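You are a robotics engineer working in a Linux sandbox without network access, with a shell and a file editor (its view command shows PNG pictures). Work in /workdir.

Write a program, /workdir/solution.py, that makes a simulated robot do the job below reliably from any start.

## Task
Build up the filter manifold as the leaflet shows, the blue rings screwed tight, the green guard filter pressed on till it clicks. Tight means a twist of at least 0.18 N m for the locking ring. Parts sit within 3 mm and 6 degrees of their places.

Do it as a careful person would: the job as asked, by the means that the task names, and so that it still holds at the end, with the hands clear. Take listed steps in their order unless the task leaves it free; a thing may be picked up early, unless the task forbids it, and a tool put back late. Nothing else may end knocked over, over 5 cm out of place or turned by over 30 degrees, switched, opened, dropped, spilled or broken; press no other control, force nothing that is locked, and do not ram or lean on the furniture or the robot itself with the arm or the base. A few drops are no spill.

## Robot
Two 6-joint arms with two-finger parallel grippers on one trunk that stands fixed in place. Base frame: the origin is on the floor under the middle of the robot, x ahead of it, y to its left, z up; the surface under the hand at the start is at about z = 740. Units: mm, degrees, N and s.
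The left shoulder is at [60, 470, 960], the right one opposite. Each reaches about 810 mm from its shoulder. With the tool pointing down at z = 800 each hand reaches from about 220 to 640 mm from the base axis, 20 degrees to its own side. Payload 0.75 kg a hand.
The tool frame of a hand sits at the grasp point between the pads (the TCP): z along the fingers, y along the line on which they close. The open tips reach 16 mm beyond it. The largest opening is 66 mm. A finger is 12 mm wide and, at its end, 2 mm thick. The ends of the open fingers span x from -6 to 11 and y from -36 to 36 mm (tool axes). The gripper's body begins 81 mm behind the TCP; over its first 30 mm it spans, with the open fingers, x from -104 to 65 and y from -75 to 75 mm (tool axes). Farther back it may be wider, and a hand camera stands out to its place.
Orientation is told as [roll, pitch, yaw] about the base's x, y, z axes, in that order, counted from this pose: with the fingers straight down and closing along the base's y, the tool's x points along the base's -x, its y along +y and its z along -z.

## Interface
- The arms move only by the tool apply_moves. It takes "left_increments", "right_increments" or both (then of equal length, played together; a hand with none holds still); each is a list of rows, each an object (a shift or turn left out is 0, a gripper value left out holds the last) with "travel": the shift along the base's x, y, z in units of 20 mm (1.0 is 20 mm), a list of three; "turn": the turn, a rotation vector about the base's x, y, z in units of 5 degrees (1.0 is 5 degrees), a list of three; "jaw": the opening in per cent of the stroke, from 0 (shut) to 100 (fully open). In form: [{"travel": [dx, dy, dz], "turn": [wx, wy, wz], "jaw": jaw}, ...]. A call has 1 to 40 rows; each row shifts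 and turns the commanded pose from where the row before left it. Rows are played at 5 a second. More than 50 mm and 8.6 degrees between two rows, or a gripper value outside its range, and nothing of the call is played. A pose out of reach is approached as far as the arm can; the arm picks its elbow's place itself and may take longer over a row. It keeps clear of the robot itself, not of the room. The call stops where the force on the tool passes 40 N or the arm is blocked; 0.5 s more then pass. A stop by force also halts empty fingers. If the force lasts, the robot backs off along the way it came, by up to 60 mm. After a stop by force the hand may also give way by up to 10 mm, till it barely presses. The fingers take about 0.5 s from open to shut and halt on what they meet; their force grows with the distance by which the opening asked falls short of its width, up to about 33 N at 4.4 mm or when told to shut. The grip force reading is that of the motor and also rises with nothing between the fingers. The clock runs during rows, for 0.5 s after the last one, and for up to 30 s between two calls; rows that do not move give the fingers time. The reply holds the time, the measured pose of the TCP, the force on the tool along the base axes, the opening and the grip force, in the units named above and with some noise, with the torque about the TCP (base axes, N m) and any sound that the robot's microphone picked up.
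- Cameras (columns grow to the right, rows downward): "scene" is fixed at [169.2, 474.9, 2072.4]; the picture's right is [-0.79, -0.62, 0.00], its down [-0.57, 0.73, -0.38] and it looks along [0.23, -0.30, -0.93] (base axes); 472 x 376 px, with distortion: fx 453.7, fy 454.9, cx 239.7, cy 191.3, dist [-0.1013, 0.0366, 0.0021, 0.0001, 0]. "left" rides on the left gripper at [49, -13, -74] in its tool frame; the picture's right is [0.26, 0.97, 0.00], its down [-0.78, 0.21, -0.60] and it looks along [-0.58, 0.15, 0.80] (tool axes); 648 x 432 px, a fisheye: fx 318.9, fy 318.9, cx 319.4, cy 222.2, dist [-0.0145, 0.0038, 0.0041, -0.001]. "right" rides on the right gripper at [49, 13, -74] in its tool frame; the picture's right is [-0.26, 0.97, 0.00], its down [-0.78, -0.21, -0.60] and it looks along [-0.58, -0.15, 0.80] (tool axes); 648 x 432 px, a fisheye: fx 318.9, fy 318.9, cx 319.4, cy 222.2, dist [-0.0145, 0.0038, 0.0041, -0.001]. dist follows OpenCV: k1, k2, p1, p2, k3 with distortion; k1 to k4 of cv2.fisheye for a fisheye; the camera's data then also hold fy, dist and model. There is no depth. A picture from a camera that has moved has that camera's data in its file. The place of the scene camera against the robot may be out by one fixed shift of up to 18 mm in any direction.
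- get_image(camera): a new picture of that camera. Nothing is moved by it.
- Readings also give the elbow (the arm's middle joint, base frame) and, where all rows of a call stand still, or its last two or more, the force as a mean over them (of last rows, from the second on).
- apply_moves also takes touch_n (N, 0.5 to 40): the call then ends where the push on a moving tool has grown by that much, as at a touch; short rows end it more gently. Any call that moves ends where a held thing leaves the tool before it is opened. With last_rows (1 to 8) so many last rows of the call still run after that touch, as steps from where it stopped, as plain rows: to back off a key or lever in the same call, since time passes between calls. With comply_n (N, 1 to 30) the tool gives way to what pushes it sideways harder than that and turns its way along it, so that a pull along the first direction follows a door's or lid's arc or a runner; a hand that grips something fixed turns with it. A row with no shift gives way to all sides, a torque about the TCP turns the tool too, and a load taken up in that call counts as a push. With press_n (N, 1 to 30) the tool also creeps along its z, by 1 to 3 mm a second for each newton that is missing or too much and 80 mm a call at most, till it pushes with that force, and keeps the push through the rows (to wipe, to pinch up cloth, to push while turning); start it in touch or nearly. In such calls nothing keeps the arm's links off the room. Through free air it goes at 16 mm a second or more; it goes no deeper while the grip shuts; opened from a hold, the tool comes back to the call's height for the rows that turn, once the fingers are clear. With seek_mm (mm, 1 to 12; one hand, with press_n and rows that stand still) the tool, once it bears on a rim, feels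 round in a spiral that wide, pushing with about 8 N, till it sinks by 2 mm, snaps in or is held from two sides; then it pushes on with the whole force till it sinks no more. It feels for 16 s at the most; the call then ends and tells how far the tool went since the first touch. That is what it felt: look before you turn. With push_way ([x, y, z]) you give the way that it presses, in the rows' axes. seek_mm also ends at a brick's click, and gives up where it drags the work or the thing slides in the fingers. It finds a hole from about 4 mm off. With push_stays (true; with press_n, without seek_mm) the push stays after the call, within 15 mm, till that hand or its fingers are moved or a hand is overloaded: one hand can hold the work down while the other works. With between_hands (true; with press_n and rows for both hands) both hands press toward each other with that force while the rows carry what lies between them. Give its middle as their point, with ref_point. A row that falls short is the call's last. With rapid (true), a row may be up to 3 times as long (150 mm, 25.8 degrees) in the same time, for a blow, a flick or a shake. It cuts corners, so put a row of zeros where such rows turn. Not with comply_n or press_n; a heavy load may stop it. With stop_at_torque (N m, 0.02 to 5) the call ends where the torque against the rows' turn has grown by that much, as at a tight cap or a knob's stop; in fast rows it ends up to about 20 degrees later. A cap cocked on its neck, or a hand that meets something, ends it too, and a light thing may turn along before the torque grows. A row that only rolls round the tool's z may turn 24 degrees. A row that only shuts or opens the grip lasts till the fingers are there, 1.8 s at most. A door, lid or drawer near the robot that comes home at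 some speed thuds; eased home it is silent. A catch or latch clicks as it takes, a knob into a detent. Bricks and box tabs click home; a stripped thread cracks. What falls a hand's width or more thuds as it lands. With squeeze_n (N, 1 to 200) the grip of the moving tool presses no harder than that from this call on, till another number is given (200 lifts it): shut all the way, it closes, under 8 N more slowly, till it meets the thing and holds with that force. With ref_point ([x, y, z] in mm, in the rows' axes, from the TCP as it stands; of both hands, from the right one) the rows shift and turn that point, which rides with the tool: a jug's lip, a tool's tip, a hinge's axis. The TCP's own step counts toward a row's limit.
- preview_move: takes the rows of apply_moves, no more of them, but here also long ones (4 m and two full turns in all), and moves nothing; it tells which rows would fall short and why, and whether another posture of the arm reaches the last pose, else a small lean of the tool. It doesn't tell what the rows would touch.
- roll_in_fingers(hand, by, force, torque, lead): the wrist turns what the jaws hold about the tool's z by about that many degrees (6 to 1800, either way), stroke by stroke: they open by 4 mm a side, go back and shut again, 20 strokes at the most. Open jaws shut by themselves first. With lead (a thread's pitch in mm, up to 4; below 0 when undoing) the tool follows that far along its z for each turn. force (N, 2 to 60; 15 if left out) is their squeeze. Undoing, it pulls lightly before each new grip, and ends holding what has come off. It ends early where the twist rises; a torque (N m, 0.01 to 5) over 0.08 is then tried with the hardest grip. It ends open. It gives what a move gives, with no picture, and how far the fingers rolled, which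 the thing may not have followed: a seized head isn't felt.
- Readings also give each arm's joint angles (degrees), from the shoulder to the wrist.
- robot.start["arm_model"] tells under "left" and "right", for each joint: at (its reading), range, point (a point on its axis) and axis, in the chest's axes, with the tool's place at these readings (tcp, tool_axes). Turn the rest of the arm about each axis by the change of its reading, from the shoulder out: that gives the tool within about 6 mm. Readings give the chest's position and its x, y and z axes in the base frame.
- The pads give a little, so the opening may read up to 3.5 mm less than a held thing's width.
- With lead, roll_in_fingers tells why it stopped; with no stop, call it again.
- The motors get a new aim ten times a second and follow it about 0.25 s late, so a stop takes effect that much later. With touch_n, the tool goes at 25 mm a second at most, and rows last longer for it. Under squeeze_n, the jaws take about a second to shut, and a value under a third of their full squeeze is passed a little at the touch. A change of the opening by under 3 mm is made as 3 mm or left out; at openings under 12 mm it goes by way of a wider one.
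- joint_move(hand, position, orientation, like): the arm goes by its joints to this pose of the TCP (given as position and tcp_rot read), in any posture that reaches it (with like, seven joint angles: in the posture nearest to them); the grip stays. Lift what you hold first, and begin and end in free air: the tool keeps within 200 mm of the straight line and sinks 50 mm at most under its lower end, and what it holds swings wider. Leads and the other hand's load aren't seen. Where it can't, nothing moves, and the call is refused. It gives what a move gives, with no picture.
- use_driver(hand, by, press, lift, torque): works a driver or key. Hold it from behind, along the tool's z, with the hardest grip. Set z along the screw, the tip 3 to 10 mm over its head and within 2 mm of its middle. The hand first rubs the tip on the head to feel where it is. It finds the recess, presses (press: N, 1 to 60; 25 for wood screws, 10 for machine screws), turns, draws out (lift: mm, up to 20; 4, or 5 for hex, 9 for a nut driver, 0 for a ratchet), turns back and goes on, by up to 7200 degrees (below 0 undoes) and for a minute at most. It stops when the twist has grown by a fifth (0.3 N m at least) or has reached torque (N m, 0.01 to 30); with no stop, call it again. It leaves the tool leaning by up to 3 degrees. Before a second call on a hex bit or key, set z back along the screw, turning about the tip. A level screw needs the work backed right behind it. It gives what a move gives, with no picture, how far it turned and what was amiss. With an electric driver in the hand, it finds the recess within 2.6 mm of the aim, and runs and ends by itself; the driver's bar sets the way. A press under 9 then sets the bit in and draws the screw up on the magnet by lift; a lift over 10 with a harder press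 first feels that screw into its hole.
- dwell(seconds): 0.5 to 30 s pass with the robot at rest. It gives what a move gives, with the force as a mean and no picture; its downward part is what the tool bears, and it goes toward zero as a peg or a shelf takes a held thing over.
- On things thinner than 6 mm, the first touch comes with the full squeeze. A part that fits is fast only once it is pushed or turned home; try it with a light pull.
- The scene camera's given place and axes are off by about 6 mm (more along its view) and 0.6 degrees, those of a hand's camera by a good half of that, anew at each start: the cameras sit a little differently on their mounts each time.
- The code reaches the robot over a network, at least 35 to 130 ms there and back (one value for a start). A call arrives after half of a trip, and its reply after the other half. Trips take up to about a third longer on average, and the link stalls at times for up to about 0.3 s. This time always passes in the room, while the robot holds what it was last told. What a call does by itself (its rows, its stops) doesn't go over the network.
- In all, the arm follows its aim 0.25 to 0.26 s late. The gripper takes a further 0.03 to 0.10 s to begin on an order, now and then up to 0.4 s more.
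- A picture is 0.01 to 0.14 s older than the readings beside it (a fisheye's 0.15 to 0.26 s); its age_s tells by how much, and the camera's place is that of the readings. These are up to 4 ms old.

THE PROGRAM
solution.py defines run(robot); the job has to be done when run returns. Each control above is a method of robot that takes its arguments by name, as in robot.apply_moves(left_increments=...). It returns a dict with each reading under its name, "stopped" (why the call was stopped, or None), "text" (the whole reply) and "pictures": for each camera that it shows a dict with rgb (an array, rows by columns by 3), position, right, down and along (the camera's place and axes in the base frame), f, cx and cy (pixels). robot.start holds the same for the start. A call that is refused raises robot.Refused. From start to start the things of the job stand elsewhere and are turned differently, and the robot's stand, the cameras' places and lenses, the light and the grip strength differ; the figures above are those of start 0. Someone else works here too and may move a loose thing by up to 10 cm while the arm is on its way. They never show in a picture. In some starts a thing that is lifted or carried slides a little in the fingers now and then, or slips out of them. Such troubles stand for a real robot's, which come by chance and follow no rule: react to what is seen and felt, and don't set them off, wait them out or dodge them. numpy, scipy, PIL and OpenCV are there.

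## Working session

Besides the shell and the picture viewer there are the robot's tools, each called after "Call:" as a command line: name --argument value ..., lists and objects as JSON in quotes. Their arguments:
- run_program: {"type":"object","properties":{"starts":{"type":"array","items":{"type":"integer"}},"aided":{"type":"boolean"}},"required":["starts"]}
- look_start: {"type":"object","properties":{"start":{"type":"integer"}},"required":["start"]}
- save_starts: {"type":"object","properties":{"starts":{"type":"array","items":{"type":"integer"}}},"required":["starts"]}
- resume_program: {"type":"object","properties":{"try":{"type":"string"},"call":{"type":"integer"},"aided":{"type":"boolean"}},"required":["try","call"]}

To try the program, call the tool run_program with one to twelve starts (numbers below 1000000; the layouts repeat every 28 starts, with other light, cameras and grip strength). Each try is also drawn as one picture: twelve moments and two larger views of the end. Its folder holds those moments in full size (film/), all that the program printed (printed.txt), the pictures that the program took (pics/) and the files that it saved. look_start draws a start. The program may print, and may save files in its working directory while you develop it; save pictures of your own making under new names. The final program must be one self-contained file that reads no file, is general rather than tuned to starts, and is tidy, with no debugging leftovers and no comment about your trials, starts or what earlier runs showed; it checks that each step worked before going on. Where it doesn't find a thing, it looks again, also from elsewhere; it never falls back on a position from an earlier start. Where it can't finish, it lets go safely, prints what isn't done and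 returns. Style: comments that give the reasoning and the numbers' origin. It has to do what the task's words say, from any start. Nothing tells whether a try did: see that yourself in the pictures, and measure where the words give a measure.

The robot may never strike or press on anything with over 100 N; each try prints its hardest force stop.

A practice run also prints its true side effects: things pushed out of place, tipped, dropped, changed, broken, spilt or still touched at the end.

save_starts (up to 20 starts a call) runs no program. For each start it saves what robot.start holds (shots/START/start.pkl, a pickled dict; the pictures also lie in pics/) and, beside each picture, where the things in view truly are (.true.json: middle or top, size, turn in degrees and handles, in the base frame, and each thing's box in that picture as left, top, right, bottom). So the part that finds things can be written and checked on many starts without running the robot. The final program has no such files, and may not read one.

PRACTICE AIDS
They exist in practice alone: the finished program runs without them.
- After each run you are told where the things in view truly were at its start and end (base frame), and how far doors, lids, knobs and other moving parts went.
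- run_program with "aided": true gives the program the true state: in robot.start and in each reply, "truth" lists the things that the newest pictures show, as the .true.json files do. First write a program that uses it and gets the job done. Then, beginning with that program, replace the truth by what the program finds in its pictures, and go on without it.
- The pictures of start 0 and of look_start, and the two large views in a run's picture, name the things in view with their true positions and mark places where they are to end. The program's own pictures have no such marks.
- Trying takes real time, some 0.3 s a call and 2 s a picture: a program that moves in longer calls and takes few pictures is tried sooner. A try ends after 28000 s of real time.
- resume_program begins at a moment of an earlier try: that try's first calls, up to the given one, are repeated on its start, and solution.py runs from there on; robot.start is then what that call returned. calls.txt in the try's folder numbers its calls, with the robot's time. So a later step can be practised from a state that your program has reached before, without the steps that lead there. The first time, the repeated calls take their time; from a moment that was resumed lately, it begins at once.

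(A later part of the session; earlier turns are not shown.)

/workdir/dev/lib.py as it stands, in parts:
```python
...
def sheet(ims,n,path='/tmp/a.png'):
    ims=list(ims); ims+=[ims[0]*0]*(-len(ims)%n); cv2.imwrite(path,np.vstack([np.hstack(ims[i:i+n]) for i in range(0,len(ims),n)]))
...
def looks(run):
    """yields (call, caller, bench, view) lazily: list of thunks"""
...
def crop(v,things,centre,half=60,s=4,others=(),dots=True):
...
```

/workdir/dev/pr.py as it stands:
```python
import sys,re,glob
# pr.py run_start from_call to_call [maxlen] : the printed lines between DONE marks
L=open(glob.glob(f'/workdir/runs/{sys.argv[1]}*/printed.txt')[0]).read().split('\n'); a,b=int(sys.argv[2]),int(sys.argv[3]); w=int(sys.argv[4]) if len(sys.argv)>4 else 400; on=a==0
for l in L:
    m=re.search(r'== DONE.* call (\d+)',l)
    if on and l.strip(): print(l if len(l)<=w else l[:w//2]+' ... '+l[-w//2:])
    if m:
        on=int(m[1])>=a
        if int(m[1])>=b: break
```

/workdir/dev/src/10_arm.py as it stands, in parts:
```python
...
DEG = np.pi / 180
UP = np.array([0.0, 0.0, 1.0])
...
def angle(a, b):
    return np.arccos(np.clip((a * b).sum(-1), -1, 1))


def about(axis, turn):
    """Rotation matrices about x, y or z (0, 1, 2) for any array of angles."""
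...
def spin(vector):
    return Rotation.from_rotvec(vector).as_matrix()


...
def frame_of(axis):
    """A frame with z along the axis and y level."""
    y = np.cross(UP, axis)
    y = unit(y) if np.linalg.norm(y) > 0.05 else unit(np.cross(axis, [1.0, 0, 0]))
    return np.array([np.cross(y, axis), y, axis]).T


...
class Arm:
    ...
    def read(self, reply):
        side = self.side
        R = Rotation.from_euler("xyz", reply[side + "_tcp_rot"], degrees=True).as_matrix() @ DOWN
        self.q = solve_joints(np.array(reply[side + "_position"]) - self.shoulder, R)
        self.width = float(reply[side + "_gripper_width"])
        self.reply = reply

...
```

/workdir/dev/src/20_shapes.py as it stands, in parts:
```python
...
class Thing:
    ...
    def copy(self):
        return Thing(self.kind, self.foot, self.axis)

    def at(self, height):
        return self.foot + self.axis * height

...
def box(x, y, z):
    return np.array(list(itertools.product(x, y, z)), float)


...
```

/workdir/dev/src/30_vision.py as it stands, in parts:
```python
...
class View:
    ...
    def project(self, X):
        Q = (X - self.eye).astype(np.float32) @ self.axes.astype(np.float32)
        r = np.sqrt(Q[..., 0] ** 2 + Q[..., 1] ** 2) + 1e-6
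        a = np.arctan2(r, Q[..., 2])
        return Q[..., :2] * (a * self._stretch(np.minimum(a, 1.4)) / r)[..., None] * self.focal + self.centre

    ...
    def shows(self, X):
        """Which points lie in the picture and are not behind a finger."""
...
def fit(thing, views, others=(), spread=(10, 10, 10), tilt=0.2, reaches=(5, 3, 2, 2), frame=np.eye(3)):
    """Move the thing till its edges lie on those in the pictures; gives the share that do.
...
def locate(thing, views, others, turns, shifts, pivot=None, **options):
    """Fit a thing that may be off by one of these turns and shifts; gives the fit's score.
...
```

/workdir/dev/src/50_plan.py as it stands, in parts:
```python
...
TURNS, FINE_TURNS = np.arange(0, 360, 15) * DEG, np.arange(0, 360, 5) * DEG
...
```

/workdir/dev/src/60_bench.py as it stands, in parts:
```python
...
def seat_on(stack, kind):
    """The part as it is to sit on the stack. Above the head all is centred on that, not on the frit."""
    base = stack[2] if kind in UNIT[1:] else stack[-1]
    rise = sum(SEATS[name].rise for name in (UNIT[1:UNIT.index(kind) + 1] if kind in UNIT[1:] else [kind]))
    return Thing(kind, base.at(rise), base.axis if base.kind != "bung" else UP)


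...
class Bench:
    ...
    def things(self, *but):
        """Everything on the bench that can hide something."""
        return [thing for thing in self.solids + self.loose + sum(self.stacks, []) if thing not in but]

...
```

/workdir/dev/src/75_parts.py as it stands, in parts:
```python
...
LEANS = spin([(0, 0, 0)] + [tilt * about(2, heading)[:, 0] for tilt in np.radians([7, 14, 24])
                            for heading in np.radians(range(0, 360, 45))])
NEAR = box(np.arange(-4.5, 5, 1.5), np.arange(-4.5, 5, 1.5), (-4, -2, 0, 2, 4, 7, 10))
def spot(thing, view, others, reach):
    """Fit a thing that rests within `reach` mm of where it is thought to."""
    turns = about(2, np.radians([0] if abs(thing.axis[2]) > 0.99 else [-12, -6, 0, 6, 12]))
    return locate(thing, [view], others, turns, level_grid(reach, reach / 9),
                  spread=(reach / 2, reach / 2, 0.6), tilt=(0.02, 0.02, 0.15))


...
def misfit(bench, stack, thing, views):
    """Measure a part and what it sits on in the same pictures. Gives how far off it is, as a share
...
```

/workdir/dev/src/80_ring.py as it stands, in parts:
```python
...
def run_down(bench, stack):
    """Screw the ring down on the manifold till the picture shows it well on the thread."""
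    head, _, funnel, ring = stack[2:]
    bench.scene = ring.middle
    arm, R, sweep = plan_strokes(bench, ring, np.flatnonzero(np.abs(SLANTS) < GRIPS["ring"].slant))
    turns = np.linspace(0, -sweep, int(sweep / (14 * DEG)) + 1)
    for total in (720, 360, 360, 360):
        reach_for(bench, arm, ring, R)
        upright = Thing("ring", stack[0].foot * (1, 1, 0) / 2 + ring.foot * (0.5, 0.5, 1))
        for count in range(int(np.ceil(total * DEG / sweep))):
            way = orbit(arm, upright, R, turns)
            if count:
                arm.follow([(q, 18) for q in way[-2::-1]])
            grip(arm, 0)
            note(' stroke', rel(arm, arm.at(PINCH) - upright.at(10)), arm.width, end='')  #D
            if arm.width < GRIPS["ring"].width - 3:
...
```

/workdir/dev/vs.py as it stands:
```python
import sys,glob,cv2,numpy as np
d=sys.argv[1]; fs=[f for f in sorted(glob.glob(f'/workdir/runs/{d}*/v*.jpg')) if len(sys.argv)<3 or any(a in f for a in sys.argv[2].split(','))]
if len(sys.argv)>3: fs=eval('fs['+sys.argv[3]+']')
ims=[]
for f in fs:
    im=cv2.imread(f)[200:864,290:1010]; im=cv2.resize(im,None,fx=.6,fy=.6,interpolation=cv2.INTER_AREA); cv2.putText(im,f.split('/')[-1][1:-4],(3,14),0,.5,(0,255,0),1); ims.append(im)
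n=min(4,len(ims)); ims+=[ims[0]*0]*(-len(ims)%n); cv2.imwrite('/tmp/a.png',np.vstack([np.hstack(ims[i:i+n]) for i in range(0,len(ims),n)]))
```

View /tmp/a.png

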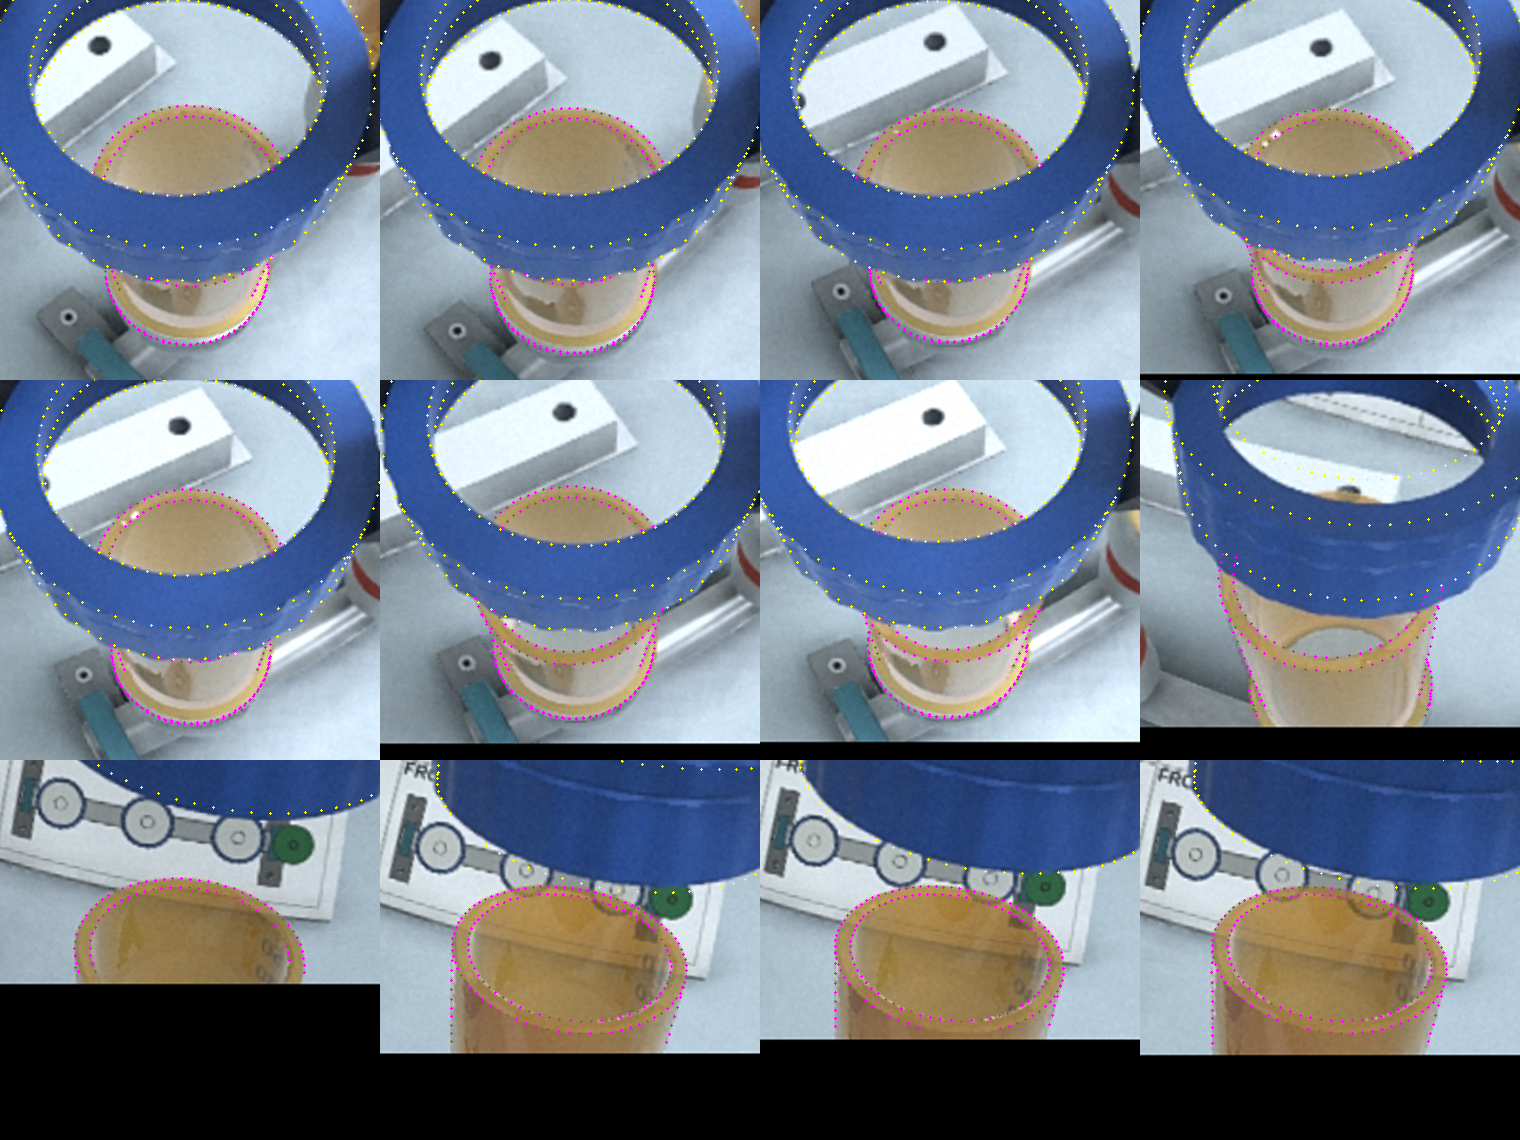

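```bash
cd /workdir/dev; python3 pr.py 042_start30 497 594 420 | grep -v PLAN | cut -c1-420; echo; python3 pr.py 042_start36 800 900 300 | head -14; python3 pr.py 042_start36 830 1000 300 | head -12; ls ../runs/042_start36/v08* | tr '\n' ' ' | sed 's#../runs/042_start36/##g'
```

```text
hover [-0.   0.4  0.3] deg 0.8 0.78
(-0.5 0.8 13.5|-1)(1.0 0.4 3.7|-0)(-2.1 0.6 0.1|-2)(1.2 -0.1 2.0|-0)(0.2 0.1 0.0|-0)shut [ 1.1 -0.3  0.5] 57.40
inspect [ 0.7  0.4 -0.3] deg 0.5 0.72 w 57.40
inspect [ 0.8  0.6 -0.1] deg 0.2 0.74 w 57.40
 sight head [ 0.8 -0.1 -0.3] deg 0.6 0.67 45 sight frit [0. 0. 0.] deg 1.8 0.00 0 sight funnel [-0.6 -0.   0.6] deg 1.6 0.73 132
(-0.4 2.1 18.8|-8)(-2.5 -0.5 2.9|-8)(-1.9 -0.5 1.4|-6)(-0.3 -0.6 1.8|-3)(0.1 -0.5 2.0|-1)(0.3 -0.3 2.1|-1)(0.0 -0.3 0.8|-4) >(0.0 -0.3 8.3|-4)(0.3 -0.1 3.7|-3)(2.1 -0.0 3.1|1)(2.2 0.0 3.0|1)(1.2 -0.3 3.2|1)inspect [0.8 0.7 0.1] deg 0.3 0.75 w 57.40
trying again: the ring did not go home
inspect [ 0.7  0.5 -0. ] deg 0.3 0.74 w 57.40
 sight head [ 1.4 -0.7 -0. ] deg 1.6 0.49 30 sight frit [0. 0. 0.] deg 1.8 0.00 0 sight funnel [-0.1 -0.3  0.1] deg 1.5 0.73 114
(-0.8 0.2 18.0|-10)(-0.8 0.2 6.3|-6)(-0.3 0.1 3.7|-4)(-1.1 -0.0 -0.6|-6)(-0.6 -0.0 -0.1|-1) >(-0.6 -0.0 7.4|-1)(0.1 -0.3 3.5|-0)(2.0 -0.3 3.4|3)inspect [ 0.7  0.5 -0.1] deg 0.2 0.74 w 57.40
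trying again: the ring did not go home
inspect [ 0.8  0.6 -0.1] deg 0.0 0.74 w 57.40
 sight head [0.8 0.5 0.2] deg 2.3 0.49 28 sight frit [0. 0. 0.] deg 1.8 0.00 0 sight funnel [ 0.1 -0.1 -0.4] deg 1.0 0.74 132
(-0.9 -0.6 22.4|-0)(-1.3 0.3 5.0|-0)(-0.2 0.1 1.9|-0)(0.2 -0.3 2.2|-1)(0.2 -0.1 2.1|1)(0.3 0.1 0.3|-0) >(0.3 0.1 7.8|-0)(0.7 0.3 4.8|-2)(0.9 -1.0 4.1|3)inspect [ 0.8  0.6 -0. ] deg 0.7 0.75 w 57.40
trying again: the ring did not go home
inspect [ 0.9  0.4 -0. ] deg 0.1 0.73 w 57.40
(-1.9 -0.2 18.8|1)(-1.0 -0.1 14.2|0)(-1.6 0.0 8.4|-0)(1.1 -0.1 4.2|2)(2.0 0.2 3.6|9)left [ 2.1 -1.9  0.2] 0.78
== DONE carry_on call 563 t 823.7 cpu 80
hover [0.1 0.5 0.3] deg 1.1 0.78
(-3.1 -0.6 11.2|-0)(-0.6 0.8 4.5|1)(-0.3 0.9 0.1|-1)shut [0.1 0.9 0.6] 57.40
inspect [0.4 0.6 0.1] deg 0.2 0.71 w 57.40
inspect [ 0.6  0.7 -0.1] deg 0.4 0.74 w 57.40
 sight head [ 0.7 -0.7  0.1] deg 1.7 0.49 31 sight frit [0. 0. 0.] deg 1.8 0.00 0 sight funnel [ 0.5 -0.1  0.1] deg 1.0 0.80 128
(1.0 2.4 19.8|-5)(-1.4 1.2 6.3|-5)(-1.1 0.9 2.2|-5)(-0.3 -0.0 2.2|-3)(-0.0 -0.0 2.2|-1)(-0.1 -0.1 1.1|0) >(-0.1 -0.1 8.6|0)(-0.1 -0.3 3.9|-2)(2.4 0.6 3.1|2)(-2.3 0.5 -2.2|-3) >(-3.5 0.2 49.6|-3)(-3.0 0.3 41.1|0)(-4.2 0.1 33.5|-1)(-3.9 -0.0 24.4|0)(-3.1 0.4 13.3|1)(-1.8 0.4 5.3|-0)(-1.1 0.3 2.2|2)(-0.4 0.3 2.1|4) >end [-0.4  0.2  0.7] {'None'}
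 sight head [ 0.2 -0.1  0.3] deg 1.4 0.54 22 sight frit [ 1.5 -0.6  0.1] deg 1.7 0.56 14 sight funnel [ 0.2  0.2 -0.5] deg 0.8 0.55 113
PLACED ring [-0.2  0.7  0.8] deg 1.2 0.75 129 1
== DONE fetch ring call 594 t 862.8 cpu 83

STROKES left slant 1 120.00 5.38
hover [-0.2 -0.1  0.3] deg 1.0 0.69
(0.5 -1.2 11.9|-1)(0.2 0.0 2.9|0)(-0.6 0.0 0.1|-3) stroke [-0.1 -0.   0.6] 58.10 [1.1 3.5 0.6] [ 3.9 -2.4  7.4] [-0.05 -0.17 0.08]
 stroke [ -3.4  -1.8 -10.5] 57.70 [-0.5  8.  -7.9] [-2.5  5.2 -1.9] [-0.39 -0.52 0.08]
 stroke [ -4.   -8.  -11.4] 0.00trying again: the fingers missed the ring
STROKES left slant 1 120.00 5.27
hover [ 0.2  0.1 -0.1] deg 0.7 0.25
(-0.7 -0.6 11.6|1)(-0.8 0.1 3.5|0)(0.1 0.5 0.3|-0) stroke [0.7 0.5 0.8] 0.00trying again: the fingers missed the ring
STROKES left slant 1 120.00 5.60
hover [ 0.1 -0.1 -0. ] deg 0.9 0.30
(-2.3 -1.1 13.9|-0)(-0.6 0.2 4.8|0)(0.3 0.1 0.7|0) stroke [-0.   0.3 -1.7] 0.00trying again: the fingers missed the ring
STROKES left slant 2 120.00 6.43
hover [ 0.2  0.3 -0.1] deg 0.2 0.33
(-2.9 0.1 10.2|1)(-0.0 0.4 4.9|-0)(-1.2 0.5 -0.4|-2) stroke [-1.7  0.5 -1.2] 0.00trying again: the fingers missed the ring
STROKES left slant 1 120.00 5.38
hover [-0.2 -0.1  0.3] deg 1.0 0.69
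(0.5 -1.2 11.9|-1)(0.2 0.0 2.9|0)(-0.6 0.0 0.1|-3) stroke [-0.1 -0.   0.6] 58.10 [1.1 3.5 0.6] [ 3.9 -2.4  7.4] [-0.05 -0.17 0.08]
 stroke [ -3.4  -1.8 -10.5] 57.70 [-0.5  8.  -7.9] [-2.5  5.2 -1.9] [-0.39 -0.52 0.08]
 stroke [ -4.   -8.  -11.4] 0.00trying again: the fingers missed the ring
STROKES left slant 1 120.00 5.27
hover [ 0.2  0.1 -0.1] deg 0.7 0.25
(-0.7 -0.6 11.6|1)(-0.8 0.1 3.5|0)(0.1 0.5 0.3|-0) stroke [0.7 0.5 0.8] 0.00trying again: the fingers missed the ring
STROKES left slant 1 120.00 5.60
hover [ 0.1 -0.1 -0. ] deg 0.9 0.30
(-2.3 -1.1 13.9|-0)(-0.6 0.2 4.8|0)(0.3 0.1 0.7|0) stroke [-0.   0.3 -1.7] 0.00trying again: the fingers missed the ring
STROKES left slant 2 120.00 6.43
v0802_ring_hover.jpg v0808_ring_held.jpg v0810_ring_over.jpg v0830_ring_placed.jpg v0832_ring_hover.jpg v0854_ring_hover.jpg v0865_ring_hover.jpg v0876_ring_hover.jpg v0887_ring_hover.jpg 
```

```bash
cd /workdir/dev; cat > /tmp/f.py <<'EOF'
exec(open('/workdir/dev/lib.py').read())
np.set_printoptions(precision=1)
for k in (30,33,36,39,40,47):
    out=[]
    for n,c,D,g in looks(f'042_start{k}'):
        if c!='run_down' or len(out)>13: continue
        B,arm,v=g(); s=min(B.stacks,key=lambda s:np.linalg.norm(s[0].foot[:2]-B.scene[:2]))
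        if len(s)<6: continue
        f,r=s[4],s[5]; f.foot,f.axis=s[0].at(110),UP; r.foot,r.axis=s[0].at(105),UP
        for t in (r,f): locate(t,[v],B.things(t),LEANS[:1],NEAR-(0,0,3),spread=(2.5,2.5,3),tilt=.03)
        out.append('%d: g%.1f r%.1f f%.1f (%.2f %.2f) dxy%.1f'%(n,-3.2-(r.foot-f.foot)@f.axis,r.foot[2]-s[0].foot[2],f.foot[2]-s[0].foot[2],r.score,f.score,np.linalg.norm((r.foot-f.foot)[:2])))
    print(k,'\n   '.join(' | '.join(out[i:i+3]) for i in range(0,len(out),3)))
EOF
python3 /tmp/f.py
```

```text
30 634: g3.6 r104.1 f110.9 (0.76 0.70) dxy0.9 | 839: g4.0 r102.7 f109.9 (0.77 0.74) dxy0.7 | 1058: g3.9 r102.6 f109.7 (0.70 0.57) dxy2.1
   1084: g4.9 r102.2 f110.3 (0.67 0.76) dxy1.1 | 1111: g4.7 r102.7 f110.5 (0.69 0.74) dxy1.0 | 1140: g4.4 r102.7 f110.3 (0.69 0.76) dxy0.8
33 499: g4.2 r102.7 f110.1 (0.73 0.83) dxy0.6 | 629: g4.9 r102.2 f110.4 (0.71 0.45) dxy1.3 | 651: g5.2 r101.9 f110.3 (0.70 0.48) dxy1.2
   672: g5.5 r101.0 f109.7 (0.62 0.46) dxy1.3 | 693: g6.4 r100.8 f110.4 (0.62 0.51) dxy0.6 | 730: g5.0 r101.8 f110.0 (0.70 0.50) dxy1.3
   751: g5.3 r101.9 f110.4 (0.66 0.48) dxy0.9 | 773: g4.0 r102.7 f109.9 (0.69 0.48) dxy1.7 | 794: g5.1 r102.6 f110.9 (0.71 0.48) dxy0.8
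   831: g4.5 r102.5 f110.2 (0.70 0.48) dxy1.6 | 853: g4.3 r102.3 f109.8 (0.72 0.47) dxy2.2 | 874: g4.7 r101.9 f109.8 (0.73 0.49) dxy1.9
   897: g4.7 r102.9 f110.9 (0.71 0.47) dxy0.9 | 934: g4.9 r102.6 f110.7 (0.70 0.42) dxy0.9
36 603: g2.9 r103.8 f109.9 (0.74 0.76) dxy0.5 | 746: g4.3 r103.3 f110.7 (0.70 0.78) dxy0.4
39 568: g3.0 r103.8 f109.9 (0.81 0.77) dxy0.6 | 811: g0.6 r99.2 f103.0 (0.76 0.44) dxy5.7 | 884: g4.3 r103.1 f110.6 (0.76 0.47) dxy0.8
   911: g4.6 r102.5 f110.3 (0.79 0.49) dxy2.0 | 938: g4.3 r102.6 f110.1 (0.77 0.48) dxy1.9 | 965: g3.6 r103.0 f109.8 (0.77 0.51) dxy0.8
   1028: g-2.5 r102.7 f103.3 (0.77 0.49) dxy6.2 | 1060: g0.4 r102.6 f106.2 (0.77 0.55) dxy3.4 | 1093: g1.9 r103.9 f108.9 (0.75 0.53) dxy2.0
   1125: g-0.5 r100.5 f103.2 (0.76 0.55) dxy5.4 | 1174: g-0.7 r100.8 f103.2 (0.73 0.50) dxy4.5 | 1306: g4.1 r103.0 f110.3 (0.75 0.45) dxy1.7
   1339: g-0.9 r102.7 f104.9 (0.74 0.49) dxy5.3 | 1371: g-0.5 r104.6 f107.3 (0.72 0.53) dxy5.2
40 581: g3.4 r102.5 f109.1 (0.73 0.54) dxy0.8 | 602: g4.5 r102.4 f110.1 (0.76 0.52) dxy2.2 | 623: g0.1 r102.1 f105.4 (0.76 0.54) dxy4.8
   645: g0.6 r101.9 f105.6 (0.76 0.51) dxy4.6 | 685: g4.8 r102.2 f110.2 (0.76 0.47) dxy1.1 | 706: g1.7 r102.0 f106.8 (0.76 0.49) dxy2.8
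   727: g1.7 r102.0 f106.8 (0.77 0.52) dxy3.2 | 954: g3.8 r103.5 f110.5 (0.74 0.79) dxy0.6 | 986: g4.6 r102.8 f110.6 (0.74 0.62) dxy0.9
   1017: g4.1 r103.2 f110.5 (0.73 0.62) dxy0.3 | 1048: g4.6 r103.2 f111.0 (0.74 0.60) dxy1.0 | 1096: g-0.5 r102.9 f105.7 (0.78 0.53) dxy4.3
   1122: g4.2 r102.1 f109.6 (0.80 0.86) dxy0.7 | 1148: g4.1 r103.1 f110.4 (0.78 0.83) dxy0.3
47 572: g3.4 r103.1 f109.7 (0.71 0.41) dxy0.8 | 742: g4.0 r103.5 f110.8 (0.74 0.77) dxy0.5 | 866: g3.9 r102.8 f110.0 (0.76 0.84) dxy0.2
```

```bash
cd /workdir/dev; cat > /tmp/f.py <<'EOF'
exec(open('/workdir/dev/lib.py').read())
np.set_printoptions(precision=1)
ims=[]
for k,n in ((33,629),(39,1028),(40,623),(47,572)):
        B,arm,v={m:g for m,c,D,g in looks(f'042_start{k}')}[n](); s=min(B.stacks,key=lambda s:np.linalg.norm(s[0].foot[:2]-B.scene[:2]))
        f,r=s[4],s[5]; f.foot,f.axis=s[0].at(110),UP; r.foot,r.axis=s[0].at(105),UP
        for t in (r,f): locate(t,[v],B.things(t),LEANS[:1],NEAR-(0,0,3),spread=(2.5,2.5,3),tilt=.03)
        ims.append(crop(v,[f,r],f.at(45),125,2,B.things())); print(np.linalg.norm(v.eye-f.at(62)),f.axis/DEG,r.axis/DEG)
sheet(ims,2)
EOF
python3 /tmp/f.py
```

```text
99.9669316179781 [-0.2  0.3 57.3] [ 0.5 -0.1 57.3]
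103.97958248676466 [ 0.5 -0.1 57.3] [ 0.9 -0.2 57.3]
98.22423199581118 [-0.3 -0.4 57.3] [-0.1  0.1 57.3]
88.24270376688185 [ 1.1  0.7 57.3] [ 1.1  1.9 57.3]
```

View /tmp/a.png

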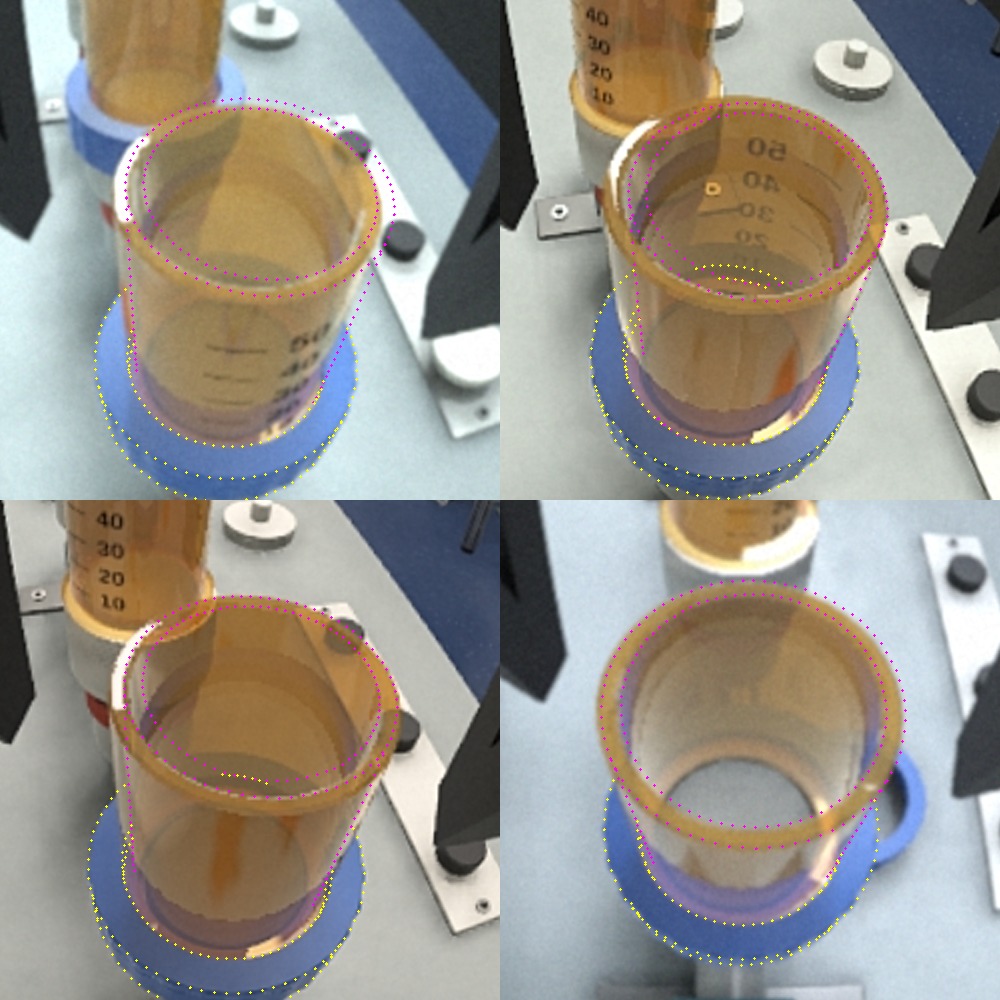

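```bash
cd /workdir/dev; cat > /tmp/f.py <<'EOF'
exec(open('/workdir/dev/lib.py').read())
np.set_printoptions(precision=1)
SM=spin([(0,0,0)]+[tilt*about(2,h)[:,0] for tilt in np.radians([3.5]) for h in np.radians(range(0,360,45))])
for k in (30,33,36,39,40,47):
    out=[]
    for n,c,D,g in looks(f'042_start{k}'):
        if c!='run_down' or len(out)>11: continue
        B,arm,v=g(); s=min(B.stacks,key=lambda s:np.linalg.norm(s[0].foot[:2]-B.scene[:2]))
        if len(s)<6: continue
        f,r=s[4],s[5]; f.foot,f.axis=s[0].at(110),UP; r.foot,r.axis=s[0].at(105),UP
        locate(r,[v],B.things(r),LEANS[:1],NEAR-(0,0,3),spread=(2.5,2.5,3),tilt=.04)
        f.foot=np.r_[r.foot[:2],f.foot[2]]
        locate(f,[v],B.things(f),SM,box((-1,0,1),(-1,0,1),(-1.5,0,1.5)),f.foot,spread=(1,1,2),tilt=.04)
        out.append('%d: g%.1f r%.1f f%.1f (%.2f %.2f) dxy%.1f t%.1f'%(n,-3.2-(r.foot-f.foot)@f.axis,r.foot[2]-s[0].foot[2],f.foot[2]-s[0].foot[2],r.score,f.score,np.linalg.norm((r.foot-f.foot)[:2]),angle(f.axis,UP)/DEG))
    print(k,'\n   '.join(' | '.join(out[i:i+3]) for i in range(0,len(out),3)))
EOF
python3 /tmp/f.py
```

```text
30 634: g3.8 r104.2 f111.2 (0.76 0.74) dxy0.2 t0.3 | 839: g4.0 r102.7 f109.9 (0.77 0.72) dxy0.6 t0.3 | 1058: g4.9 r102.6 f110.7 (0.69 0.76) dxy0.6 t0.1
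   1084: g4.8 r102.2 f110.2 (0.66 0.75) dxy0.8 t0.2 | 1111: g4.6 r102.7 f110.5 (0.68 0.75) dxy1.0 t0.1 | 1140: g4.5 r102.6 f110.3 (0.69 0.76) dxy0.7 t0.1
33 499: g4.4 r102.7 f110.3 (0.74 0.82) dxy0.6 t0.4 | 629: g4.1 r102.2 f109.5 (0.71 0.71) dxy0.9 t0.6 | 651: g4.7 r101.9 f109.8 (0.71 0.69) dxy1.2 t0.3
   672: g5.6 r101.0 f109.8 (0.62 0.71) dxy1.9 t0.7 | 693: g5.7 r100.8 f109.7 (0.62 0.70) dxy1.4 t0.4 | 730: g4.9 r101.8 f109.9 (0.71 0.71) dxy1.8 t0.7
   751: g4.8 r101.8 f109.8 (0.67 0.71) dxy1.4 t0.5 | 773: g4.1 r102.5 f109.9 (0.69 0.72) dxy1.5 t0.5 | 794: g4.3 r102.6 f110.1 (0.71 0.68) dxy1.3 t0.4
   831: g4.4 r102.5 f110.1 (0.70 0.70) dxy1.3 t0.4 | 853: g4.2 r102.3 f109.7 (0.71 0.69) dxy0.9 t0.3 | 874: g4.9 r101.9 f110.0 (0.72 0.70) dxy1.8 t0.6
36 603: g3.4 r103.8 f110.4 (0.74 0.83) dxy0.9 t0.4 | 746: g4.3 r103.2 f110.7 (0.70 0.78) dxy0.2 t0.2
39 568: g3.2 r103.8 f110.2 (0.80 0.85) dxy0.3 t0.4 | 811: g4.5 r99.2 f106.9 (0.76 0.80) dxy0.8 t0.2 | 884: g3.6 r103.1 f109.9 (0.76 0.78) dxy0.4 t0.6
   911: g4.2 r102.5 f109.8 (0.78 0.80) dxy0.8 t0.4 | 938: g3.9 r102.6 f109.7 (0.78 0.80) dxy0.5 t0.4 | 965: g4.4 r103.0 f110.6 (0.78 0.82) dxy0.9 t0.6
   1028: g4.2 r102.6 f110.0 (0.77 0.81) dxy1.0 t0.6 | 1060: g4.0 r102.6 f109.8 (0.77 0.79) dxy0.4 t0.4 | 1093: g4.0 r103.9 f111.0 (0.75 0.83) dxy0.8 t0.4
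   1125: g4.4 r100.5 f108.1 (0.77 0.82) dxy0.8 t0.5 | 1174: g4.4 r100.8 f108.4 (0.73 0.84) dxy1.4 t0.6 | 1306: g3.9 r102.9 f110.0 (0.74 0.81) dxy0.8 t0.4
40 581: g3.6 r102.5 f109.3 (0.74 0.76) dxy0.4 t0.1 | 602: g3.9 r102.4 f109.5 (0.74 0.77) dxy0.4 t0.3 | 623: g4.0 r102.0 f109.2 (0.76 0.78) dxy0.3 t0.1
   645: g4.2 r101.9 f109.3 (0.76 0.74) dxy0.5 t0.2 | 685: g3.8 r102.3 f109.2 (0.77 0.73) dxy0.4 t0.3 | 706: g4.1 r102.0 f109.3 (0.76 0.75) dxy0.2 t0.4
   727: g4.4 r102.0 f109.6 (0.77 0.74) dxy0.9 t0.0 | 954: g3.8 r103.6 f110.5 (0.74 0.78) dxy0.5 t0.1 | 986: g4.0 r102.8 f110.0 (0.74 0.79) dxy1.0 t0.3
   1017: g3.9 r103.3 f110.3 (0.74 0.77) dxy0.4 t0.1 | 1048: g3.7 r103.2 f110.1 (0.73 0.76) dxy1.0 t0.3 | 1096: g4.2 r102.9 f110.3 (0.77 0.83) dxy0.2 t0.5
47 572: g3.7 r103.1 f110.0 (0.70 0.86) dxy1.5 t0.6 | 742: g4.3 r103.5 f111.1 (0.73 0.82) dxy0.9 t0.7 | 866: g3.9 r102.9 f110.0 (0.76 0.83) dxy0.2 t0.3
```

```bash
cd /workdir/dev; cat > /tmp/f.py <<'EOF'
exec(open('/workdir/dev/lib.py').read())
np.set_printoptions(precision=1)
ims={'head':[],'frit':[]}
for k in (30,33,36,39,40,47):
    for n,c,D,g in looks(f'042_start{k}'):
        if c not in('mount','view_from') or D['scene'] is None or n>450: continue
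        st=min(D['stacks'],key=lambda s:np.linalg.norm(s[0][1][:2]-D['scene'][:2]))
        if st[-1][0] not in('bung','head') or c!='mount' or any(len(s)<2 for s in D['stacks']): continue
        what='frit' if st[-1][0]=='head' else 'head'
        if what=='head' and not all(len(s)>=2 for s in D['stacks']): continue
        B,arm,v=g(); s=min(B.stacks,key=lambda s:np.linalg.norm(s[0].foot[:2]-B.scene[:2]))
        if what=='head':
            h=seat_on(s,'head'); m=misfit(B,s,h,[v]); s.append(h)
        f=seat_on(s,'frit'); m=misfit(B,s,f,[v])
        print(k,n,what,'%.2f %.2f'%(f.score,m),f.seen,f.foot-s[2].at(62.5),'head %.2f'%s[2].score)
        if len(ims[what])<15 : ims[what].append(crop(v,[f],s[2].at(60),75,1.4,B.things(),dots=False))
sheet(ims['head'][::2][:7]+ims['head'][1::2][:7]+ims['frit'][::2][:7]+ims['frit'][1::2][:7],7)
EOF
python3 /tmp/f.py
```

```text
30 275 head 0.74 1.73 75 [-2.1  1.7  3.5] head 0.75


30 301 head 0.65 1.71 102 [-2.6  1.7  4.1] head 0.76


30 337 head 0.73 2.37 71 [-4.4  4.5  0.2] head 0.84

30 361 frit 0.85 0.45 51 [-0.2  0.3 -0.2] head 0.75

30 387 frit 0.82 0.47 80 [-0.9 -0.2  0.5] head 0.83

30 412 frit 0.82 0.62 73 [-0.6  0.2  0.3] head 0.76


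33 229 head 0.58 1.29 98 [-2.   0.9  3.3] head 0.75


33 265 head 0.66 2.60 98 [-4.3  2.9  6.8] head 0.69


33 290 head 0.73 1.88 79 [-2.6  0.1  4. ] head 0.60

33 313 frit 0.78 0.67 72 [0.5 0.1 0.3] head 0.75

33 343 frit 0.84 1.40 68 [ 0.3  0.4 -0.3] head 0.60


36 233 head 0.67 2.84 98 [-5.   3.   7.4] head 0.67


36 283 head 0.49 6.75 75 [ 6.5 -4.2  5.9] head 0.73


36 345 head 0.52 1.24 62 [ 3.   1.6 -0.1] head 0.78

36 370 frit 0.82 1.05 58 [ 0.1  0.1 -0.1] head 0.67

36 391 frit 0.75 0.51 74 [-0.2 -0.4  0.3] head 0.78

36 427 frit 0.81 0.47 85 [-0.6  0.   0.4] head 0.72


39 249 head 0.67 2.39 100 [-3.2  1.7  6.2] head 0.79


39 287 head 0.64 1.61 98 [-1.9  1.8  4.2] head 0.74


39 341 head 0.73 3.03 102 [-5.1  5.9  4.7] head 0.86

39 362 frit 0.84 0.45 76 [-0.9  0.5  0.6] head 0.79

39 384 frit 0.84 0.45 76 [-0.7  0.6  0.3] head 0.74

39 415 frit 0.82 0.57 85 [-0.3 -0.2 -0.3] head 0.86


40 245 head 0.67 2.48 100 [-3.5  1.1  6.5] head 0.74


40 270 head 0.66 2.36 100 [-3.4  1.2  6.2] head 0.76


40 317 head 0.76 1.78 72 [-3.9  2.3  1.4] head 0.83

40 339 frit 0.75 0.51 81 [-0.2 -0.   0.8] head 0.74

40 369 frit 0.80 0.55 85 [-0.1  0.3  0.3] head 0.76

40 397 frit 0.81 0.70 63 [ 0.7 -0.1 -0.7] head 0.83


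47 263 head 0.68 2.44 96 [-3.9  2.2  6.3] head 0.72


47 289 head 0.67 2.38 102 [-3.2 -2.3  4.9] head 0.74


47 337 head 0.64 2.85 102 [-6.   4.3  5.1] head 0.79

47 358 frit 0.86 0.66 61 [-0.1 -0.  -0.5] head 0.72

47 385 frit 0.81 0.47 80 [-0.4 -1.   0.5] head 0.74

47 407 frit 0.80 0.74 79 [-0.3 -0.  -0.1] head 0.79
```

View /tmp/a.png

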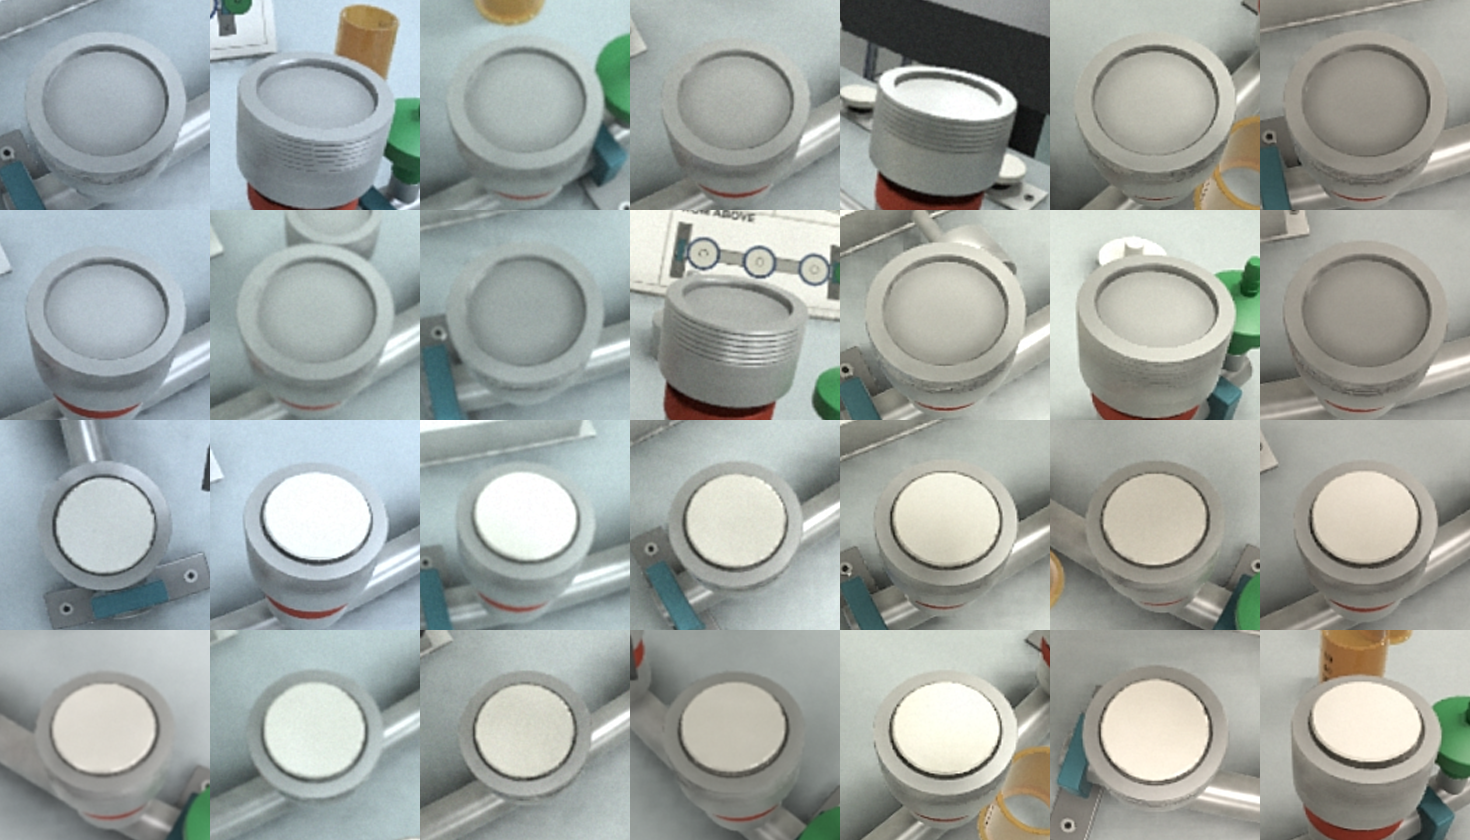

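```bash
cd /workdir/dev; cat > /tmp/f.py <<'EOF'
exec(open('/workdir/dev/lib.py').read())
np.set_printoptions(precision=2)
def tone(v,head,r,z):
    X=head.at(z)+about(2,TURNS)@[r,0,0]@frame_of(head.axis).T
    px=v.project(X[v.shows(X)]).round().astype(int); return np.median(v.smooth[px[:,1],px[:,0]].astype(float),0)
R={'head':[],'frit':[]}
for k in (30,33,36,39,40,47):
    for n,c,D,g in looks(f'042_start{k}'):
        if c not in('mount','view_from') or D['scene'] is None or n>450: continue
        st=min(D['stacks'],key=lambda s:np.linalg.norm(s[0][1][:2]-D['scene'][:2]))
        if k==33 and 313<n<320: st=None
        elif st[-1][0] not in('bung','head') or c!='mount' or any(len(s)<2 for s in D['stacks']): continue
        B,arm,v=g(); s=min(B.stacks,key=lambda s:np.linalg.norm(s[0].foot[:2]-B.scene[:2]))
        if st is None:
            for s in B.stacks[:3]:
                h=s[2].copy(); print('CHECK',n,len(s),fit(h,[v]),tone(v,h,12,66)/tone(v,h,22.3,66))
            continue
        what='frit' if st[-1][0]=='head' else 'head'
        h=seat_on(s,'head') if what=='head' else s[2]
        locate(h,[v],[seat_on(s,'frit')] if what=='frit' else [],LEANS[:1],NEAR,spread=(2,2,1),tilt=.02)
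        R[what].append(tone(v,h,12,66)/tone(v,h,22.3,66))
for k in R: print(k,np.sort(np.array(R[k]).mean(1)),np.sort(np.array(R[k])[:,0]-np.array(R[k])[:,2]))
EOF
python3 /tmp/f.py; python3 pr.py 042_start33 313 345 300; python3 vs.py 042_start33 0315,0317,0319,0313
```

```text
CHECK 317 3 0.45049202835388724 [0.92 0.92 0.93]
CHECK 317 4 0.42961575967720833 [nan nan nan]
CHECK 317 3 0.47110180508472554 [1.01 1.   1.  ]
CHECK 319 3 0.7208439105870218 [0.93 0.94 0.94]
CHECK 319 4 0.44445687418890745 [1.19 1.17 1.14]
CHECK 319 3 0.0 [nan nan nan]
head [0.92 0.92 0.92 0.94 0.94 0.94 0.94 0.95 0.96 0.96 0.97 0.97 0.97 0.97 0.97 0.98 1.02 1.02] [-0.01 -0.01 -0.   -0.   -0.   -0.   -0.   -0.   -0.   -0.   -0.   -0.   -0.    0.    0.    0.    0.    0.01]
frit [1.23 1.27 1.28 1.29 1.31 1.33 1.34 1.34 1.36 1.37 1.37 1.39 1.39 1.4  1.43 1.45 1.49] [-0.   -0.    0.03  0.04  0.05  0.05  0.05  0.06  0.06  0.06  0.06  0.07  0.07  0.07  0.08  0.09  0.14]
PLAN frit left [267.3  24.6 757.3] slant 0 cost 5.5 [391.6 194.8 740.7]
hover [-0.5  0.   0.2] deg 0.5 0.31
trying again: the frit is not where it was
 sight cup [-0.7  0.1  0.2] deg 0.0 0.52 111
PLACED bung [-0.1  0.3 -1.3] deg 3.6 0.69 110 2
 sight bung [-0.8  1.2  0.6] deg 0.0 0.50 120
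PLACED head [ 0.1  0.7 -0. ] deg 0.5 0.68 410 2
 sight head [0.8 1.3 0.7] deg 0.6 0.66 365
PLACED frit [-5.3  3.2  0.2] deg 4.7 0.61 132 2
 sight head [-0.1  0.2  0.2] deg 0.4 0.71 364
PLACED frit [-1.  -0.8 -2.2] deg 1.4 0.56 129 2
== DONE check_stack call 319 t 460.8 cpu 61
PLAN frit left [266.8  80.9 755.8] slant 15 cost 17.6 level 0 [391.6 194.8 740.7]
hover [-0.6 -0.4 -1.5] deg 1.9 0.68
(2.5 1.3 14.3|-1)(1.0 0.0 5.6|-0)(0.9 -0.2 1.6|-0)(0.5 0.1 0.4|0)shut [-0.1  0.4  0.6] 34.60
inspect [-0.2  0.6 -0.8] deg 1.4 0.72 w 34.60
inspect [-1.6  0.2  2. ] deg 0.7 0.65 w 34.60
 sight head [ 0.3  0.5 -0.3] deg 3.5 0.61 173
(1.3 0.3 15.4|-0)(-0.2 0.1 5.6|-1)(-0.5 0.1 1.1|-1) >(-0.3 0.2 7.1|-1)(-0.7 0.3 4.4|-0)(-0.3 0.3 2.9|3)(0.8 -0.5 1.8|0)(1.0 -1.5 1.1|2)(1.0 -1.5 1.1|4) sight head [1.1 0.4 0.3] deg 3.2 0.49 139
PLACED frit [ 0.1  0.4 -0.3] deg 4.9 0.84 68 1
 sight head [ 1.4 -0.   0.2] deg 2.1 0.60 327
PLACED frit [-0.3  0.4 -0.1] deg 3.1 0.83 143 2
== DONE fetch frit call 345 t 500.1 cpu 63
numpy/_core/fromnumeric.py:3860: RuntimeWarning: Mean of empty slice.
  return _methods._mean(a, axis=axis, dtype=dtype,
numpy/_core/_methods.py:136: RuntimeWarning: invalid value encountered in divide
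  ret = um.true_divide(
```

```bash
cd /workdir/dev; cat > /tmp/f.py <<'EOF'
exec(open('/workdir/dev/lib.py').read())
np.set_printoptions(precision=2)
ims=[]
for k in (30,33,36,39,40,47):
    for n,c,D,g in looks(f'042_start{k}'):
        if c!='reach_for': continue
        t=min(D['loose'],key=lambda t:np.linalg.norm(t[1]-D['scene']),default=None)
        if t is None or t[0]!='frit' or np.linalg.norm(t[1]-D['scene'])>5: continue
        B,arm,v=g(); t=min(B.loose,key=lambda t:np.linalg.norm(t.middle-B.scene)); t0=t.copy()
        s=spot(t,v,B.things(t),9); print(k,n,'%.2f'%s,t.seen,t.foot-t0.foot,end=' | ')
        im=crop(v,[t],t.middle,75,1.6,B.things()); cv2.putText(im,'%d:%d %.2f'%(k,n,s),(3,14),0,.5,(0,0,255),1); ims.append(im)
sheet(ims,6)
EOF
python3 /tmp/f.py
```

```text
30 339 0.69 72 [-0.11 -0.14 -0.93] | 30 364 0.64 85 [-0.27  0.17 -0.05] | 30 390 0.64 85 [-0.05 -0.02 -0.91] | 33 292 0.66 74 [-0.65 -0.02 -0.47] | 33 315 0.31 83 [-0.5   0.05  0.15] | 33 321 0.68 58 [-0.61 -0.35 -1.48] | 36 347 0.68 74 [ 0.32 -1.27 -0.56] | 36 372 0.58 74 [ 0.09 -0.51 -0.7 ] | 36 394 0.57 85 [-0.31 -0.64  1.83] | 39 343 0.61 85 [-0.63 -0.39 -0.92] | 39 364 0.73 85 [-0.18 -0.69 -0.62] | 39 387 0.73 85 [ 0.17 -0.69 -0.56] | 40 319 0.63 81 [ 0.52  0.4  -1.25] | 40 343 0.72 85 [-0.31  0.2  -0.55] | 40 371 0.72 87 [ 0.29 -0.17 -0.98] | 47 339 0.61 83 [-0.52  0.48 -0.74] | 47 361 0.74 85 [-0.22  0.26 -0.24] | 47 388 0.73 85 [-0.11  0.36 -0.61] | 
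```

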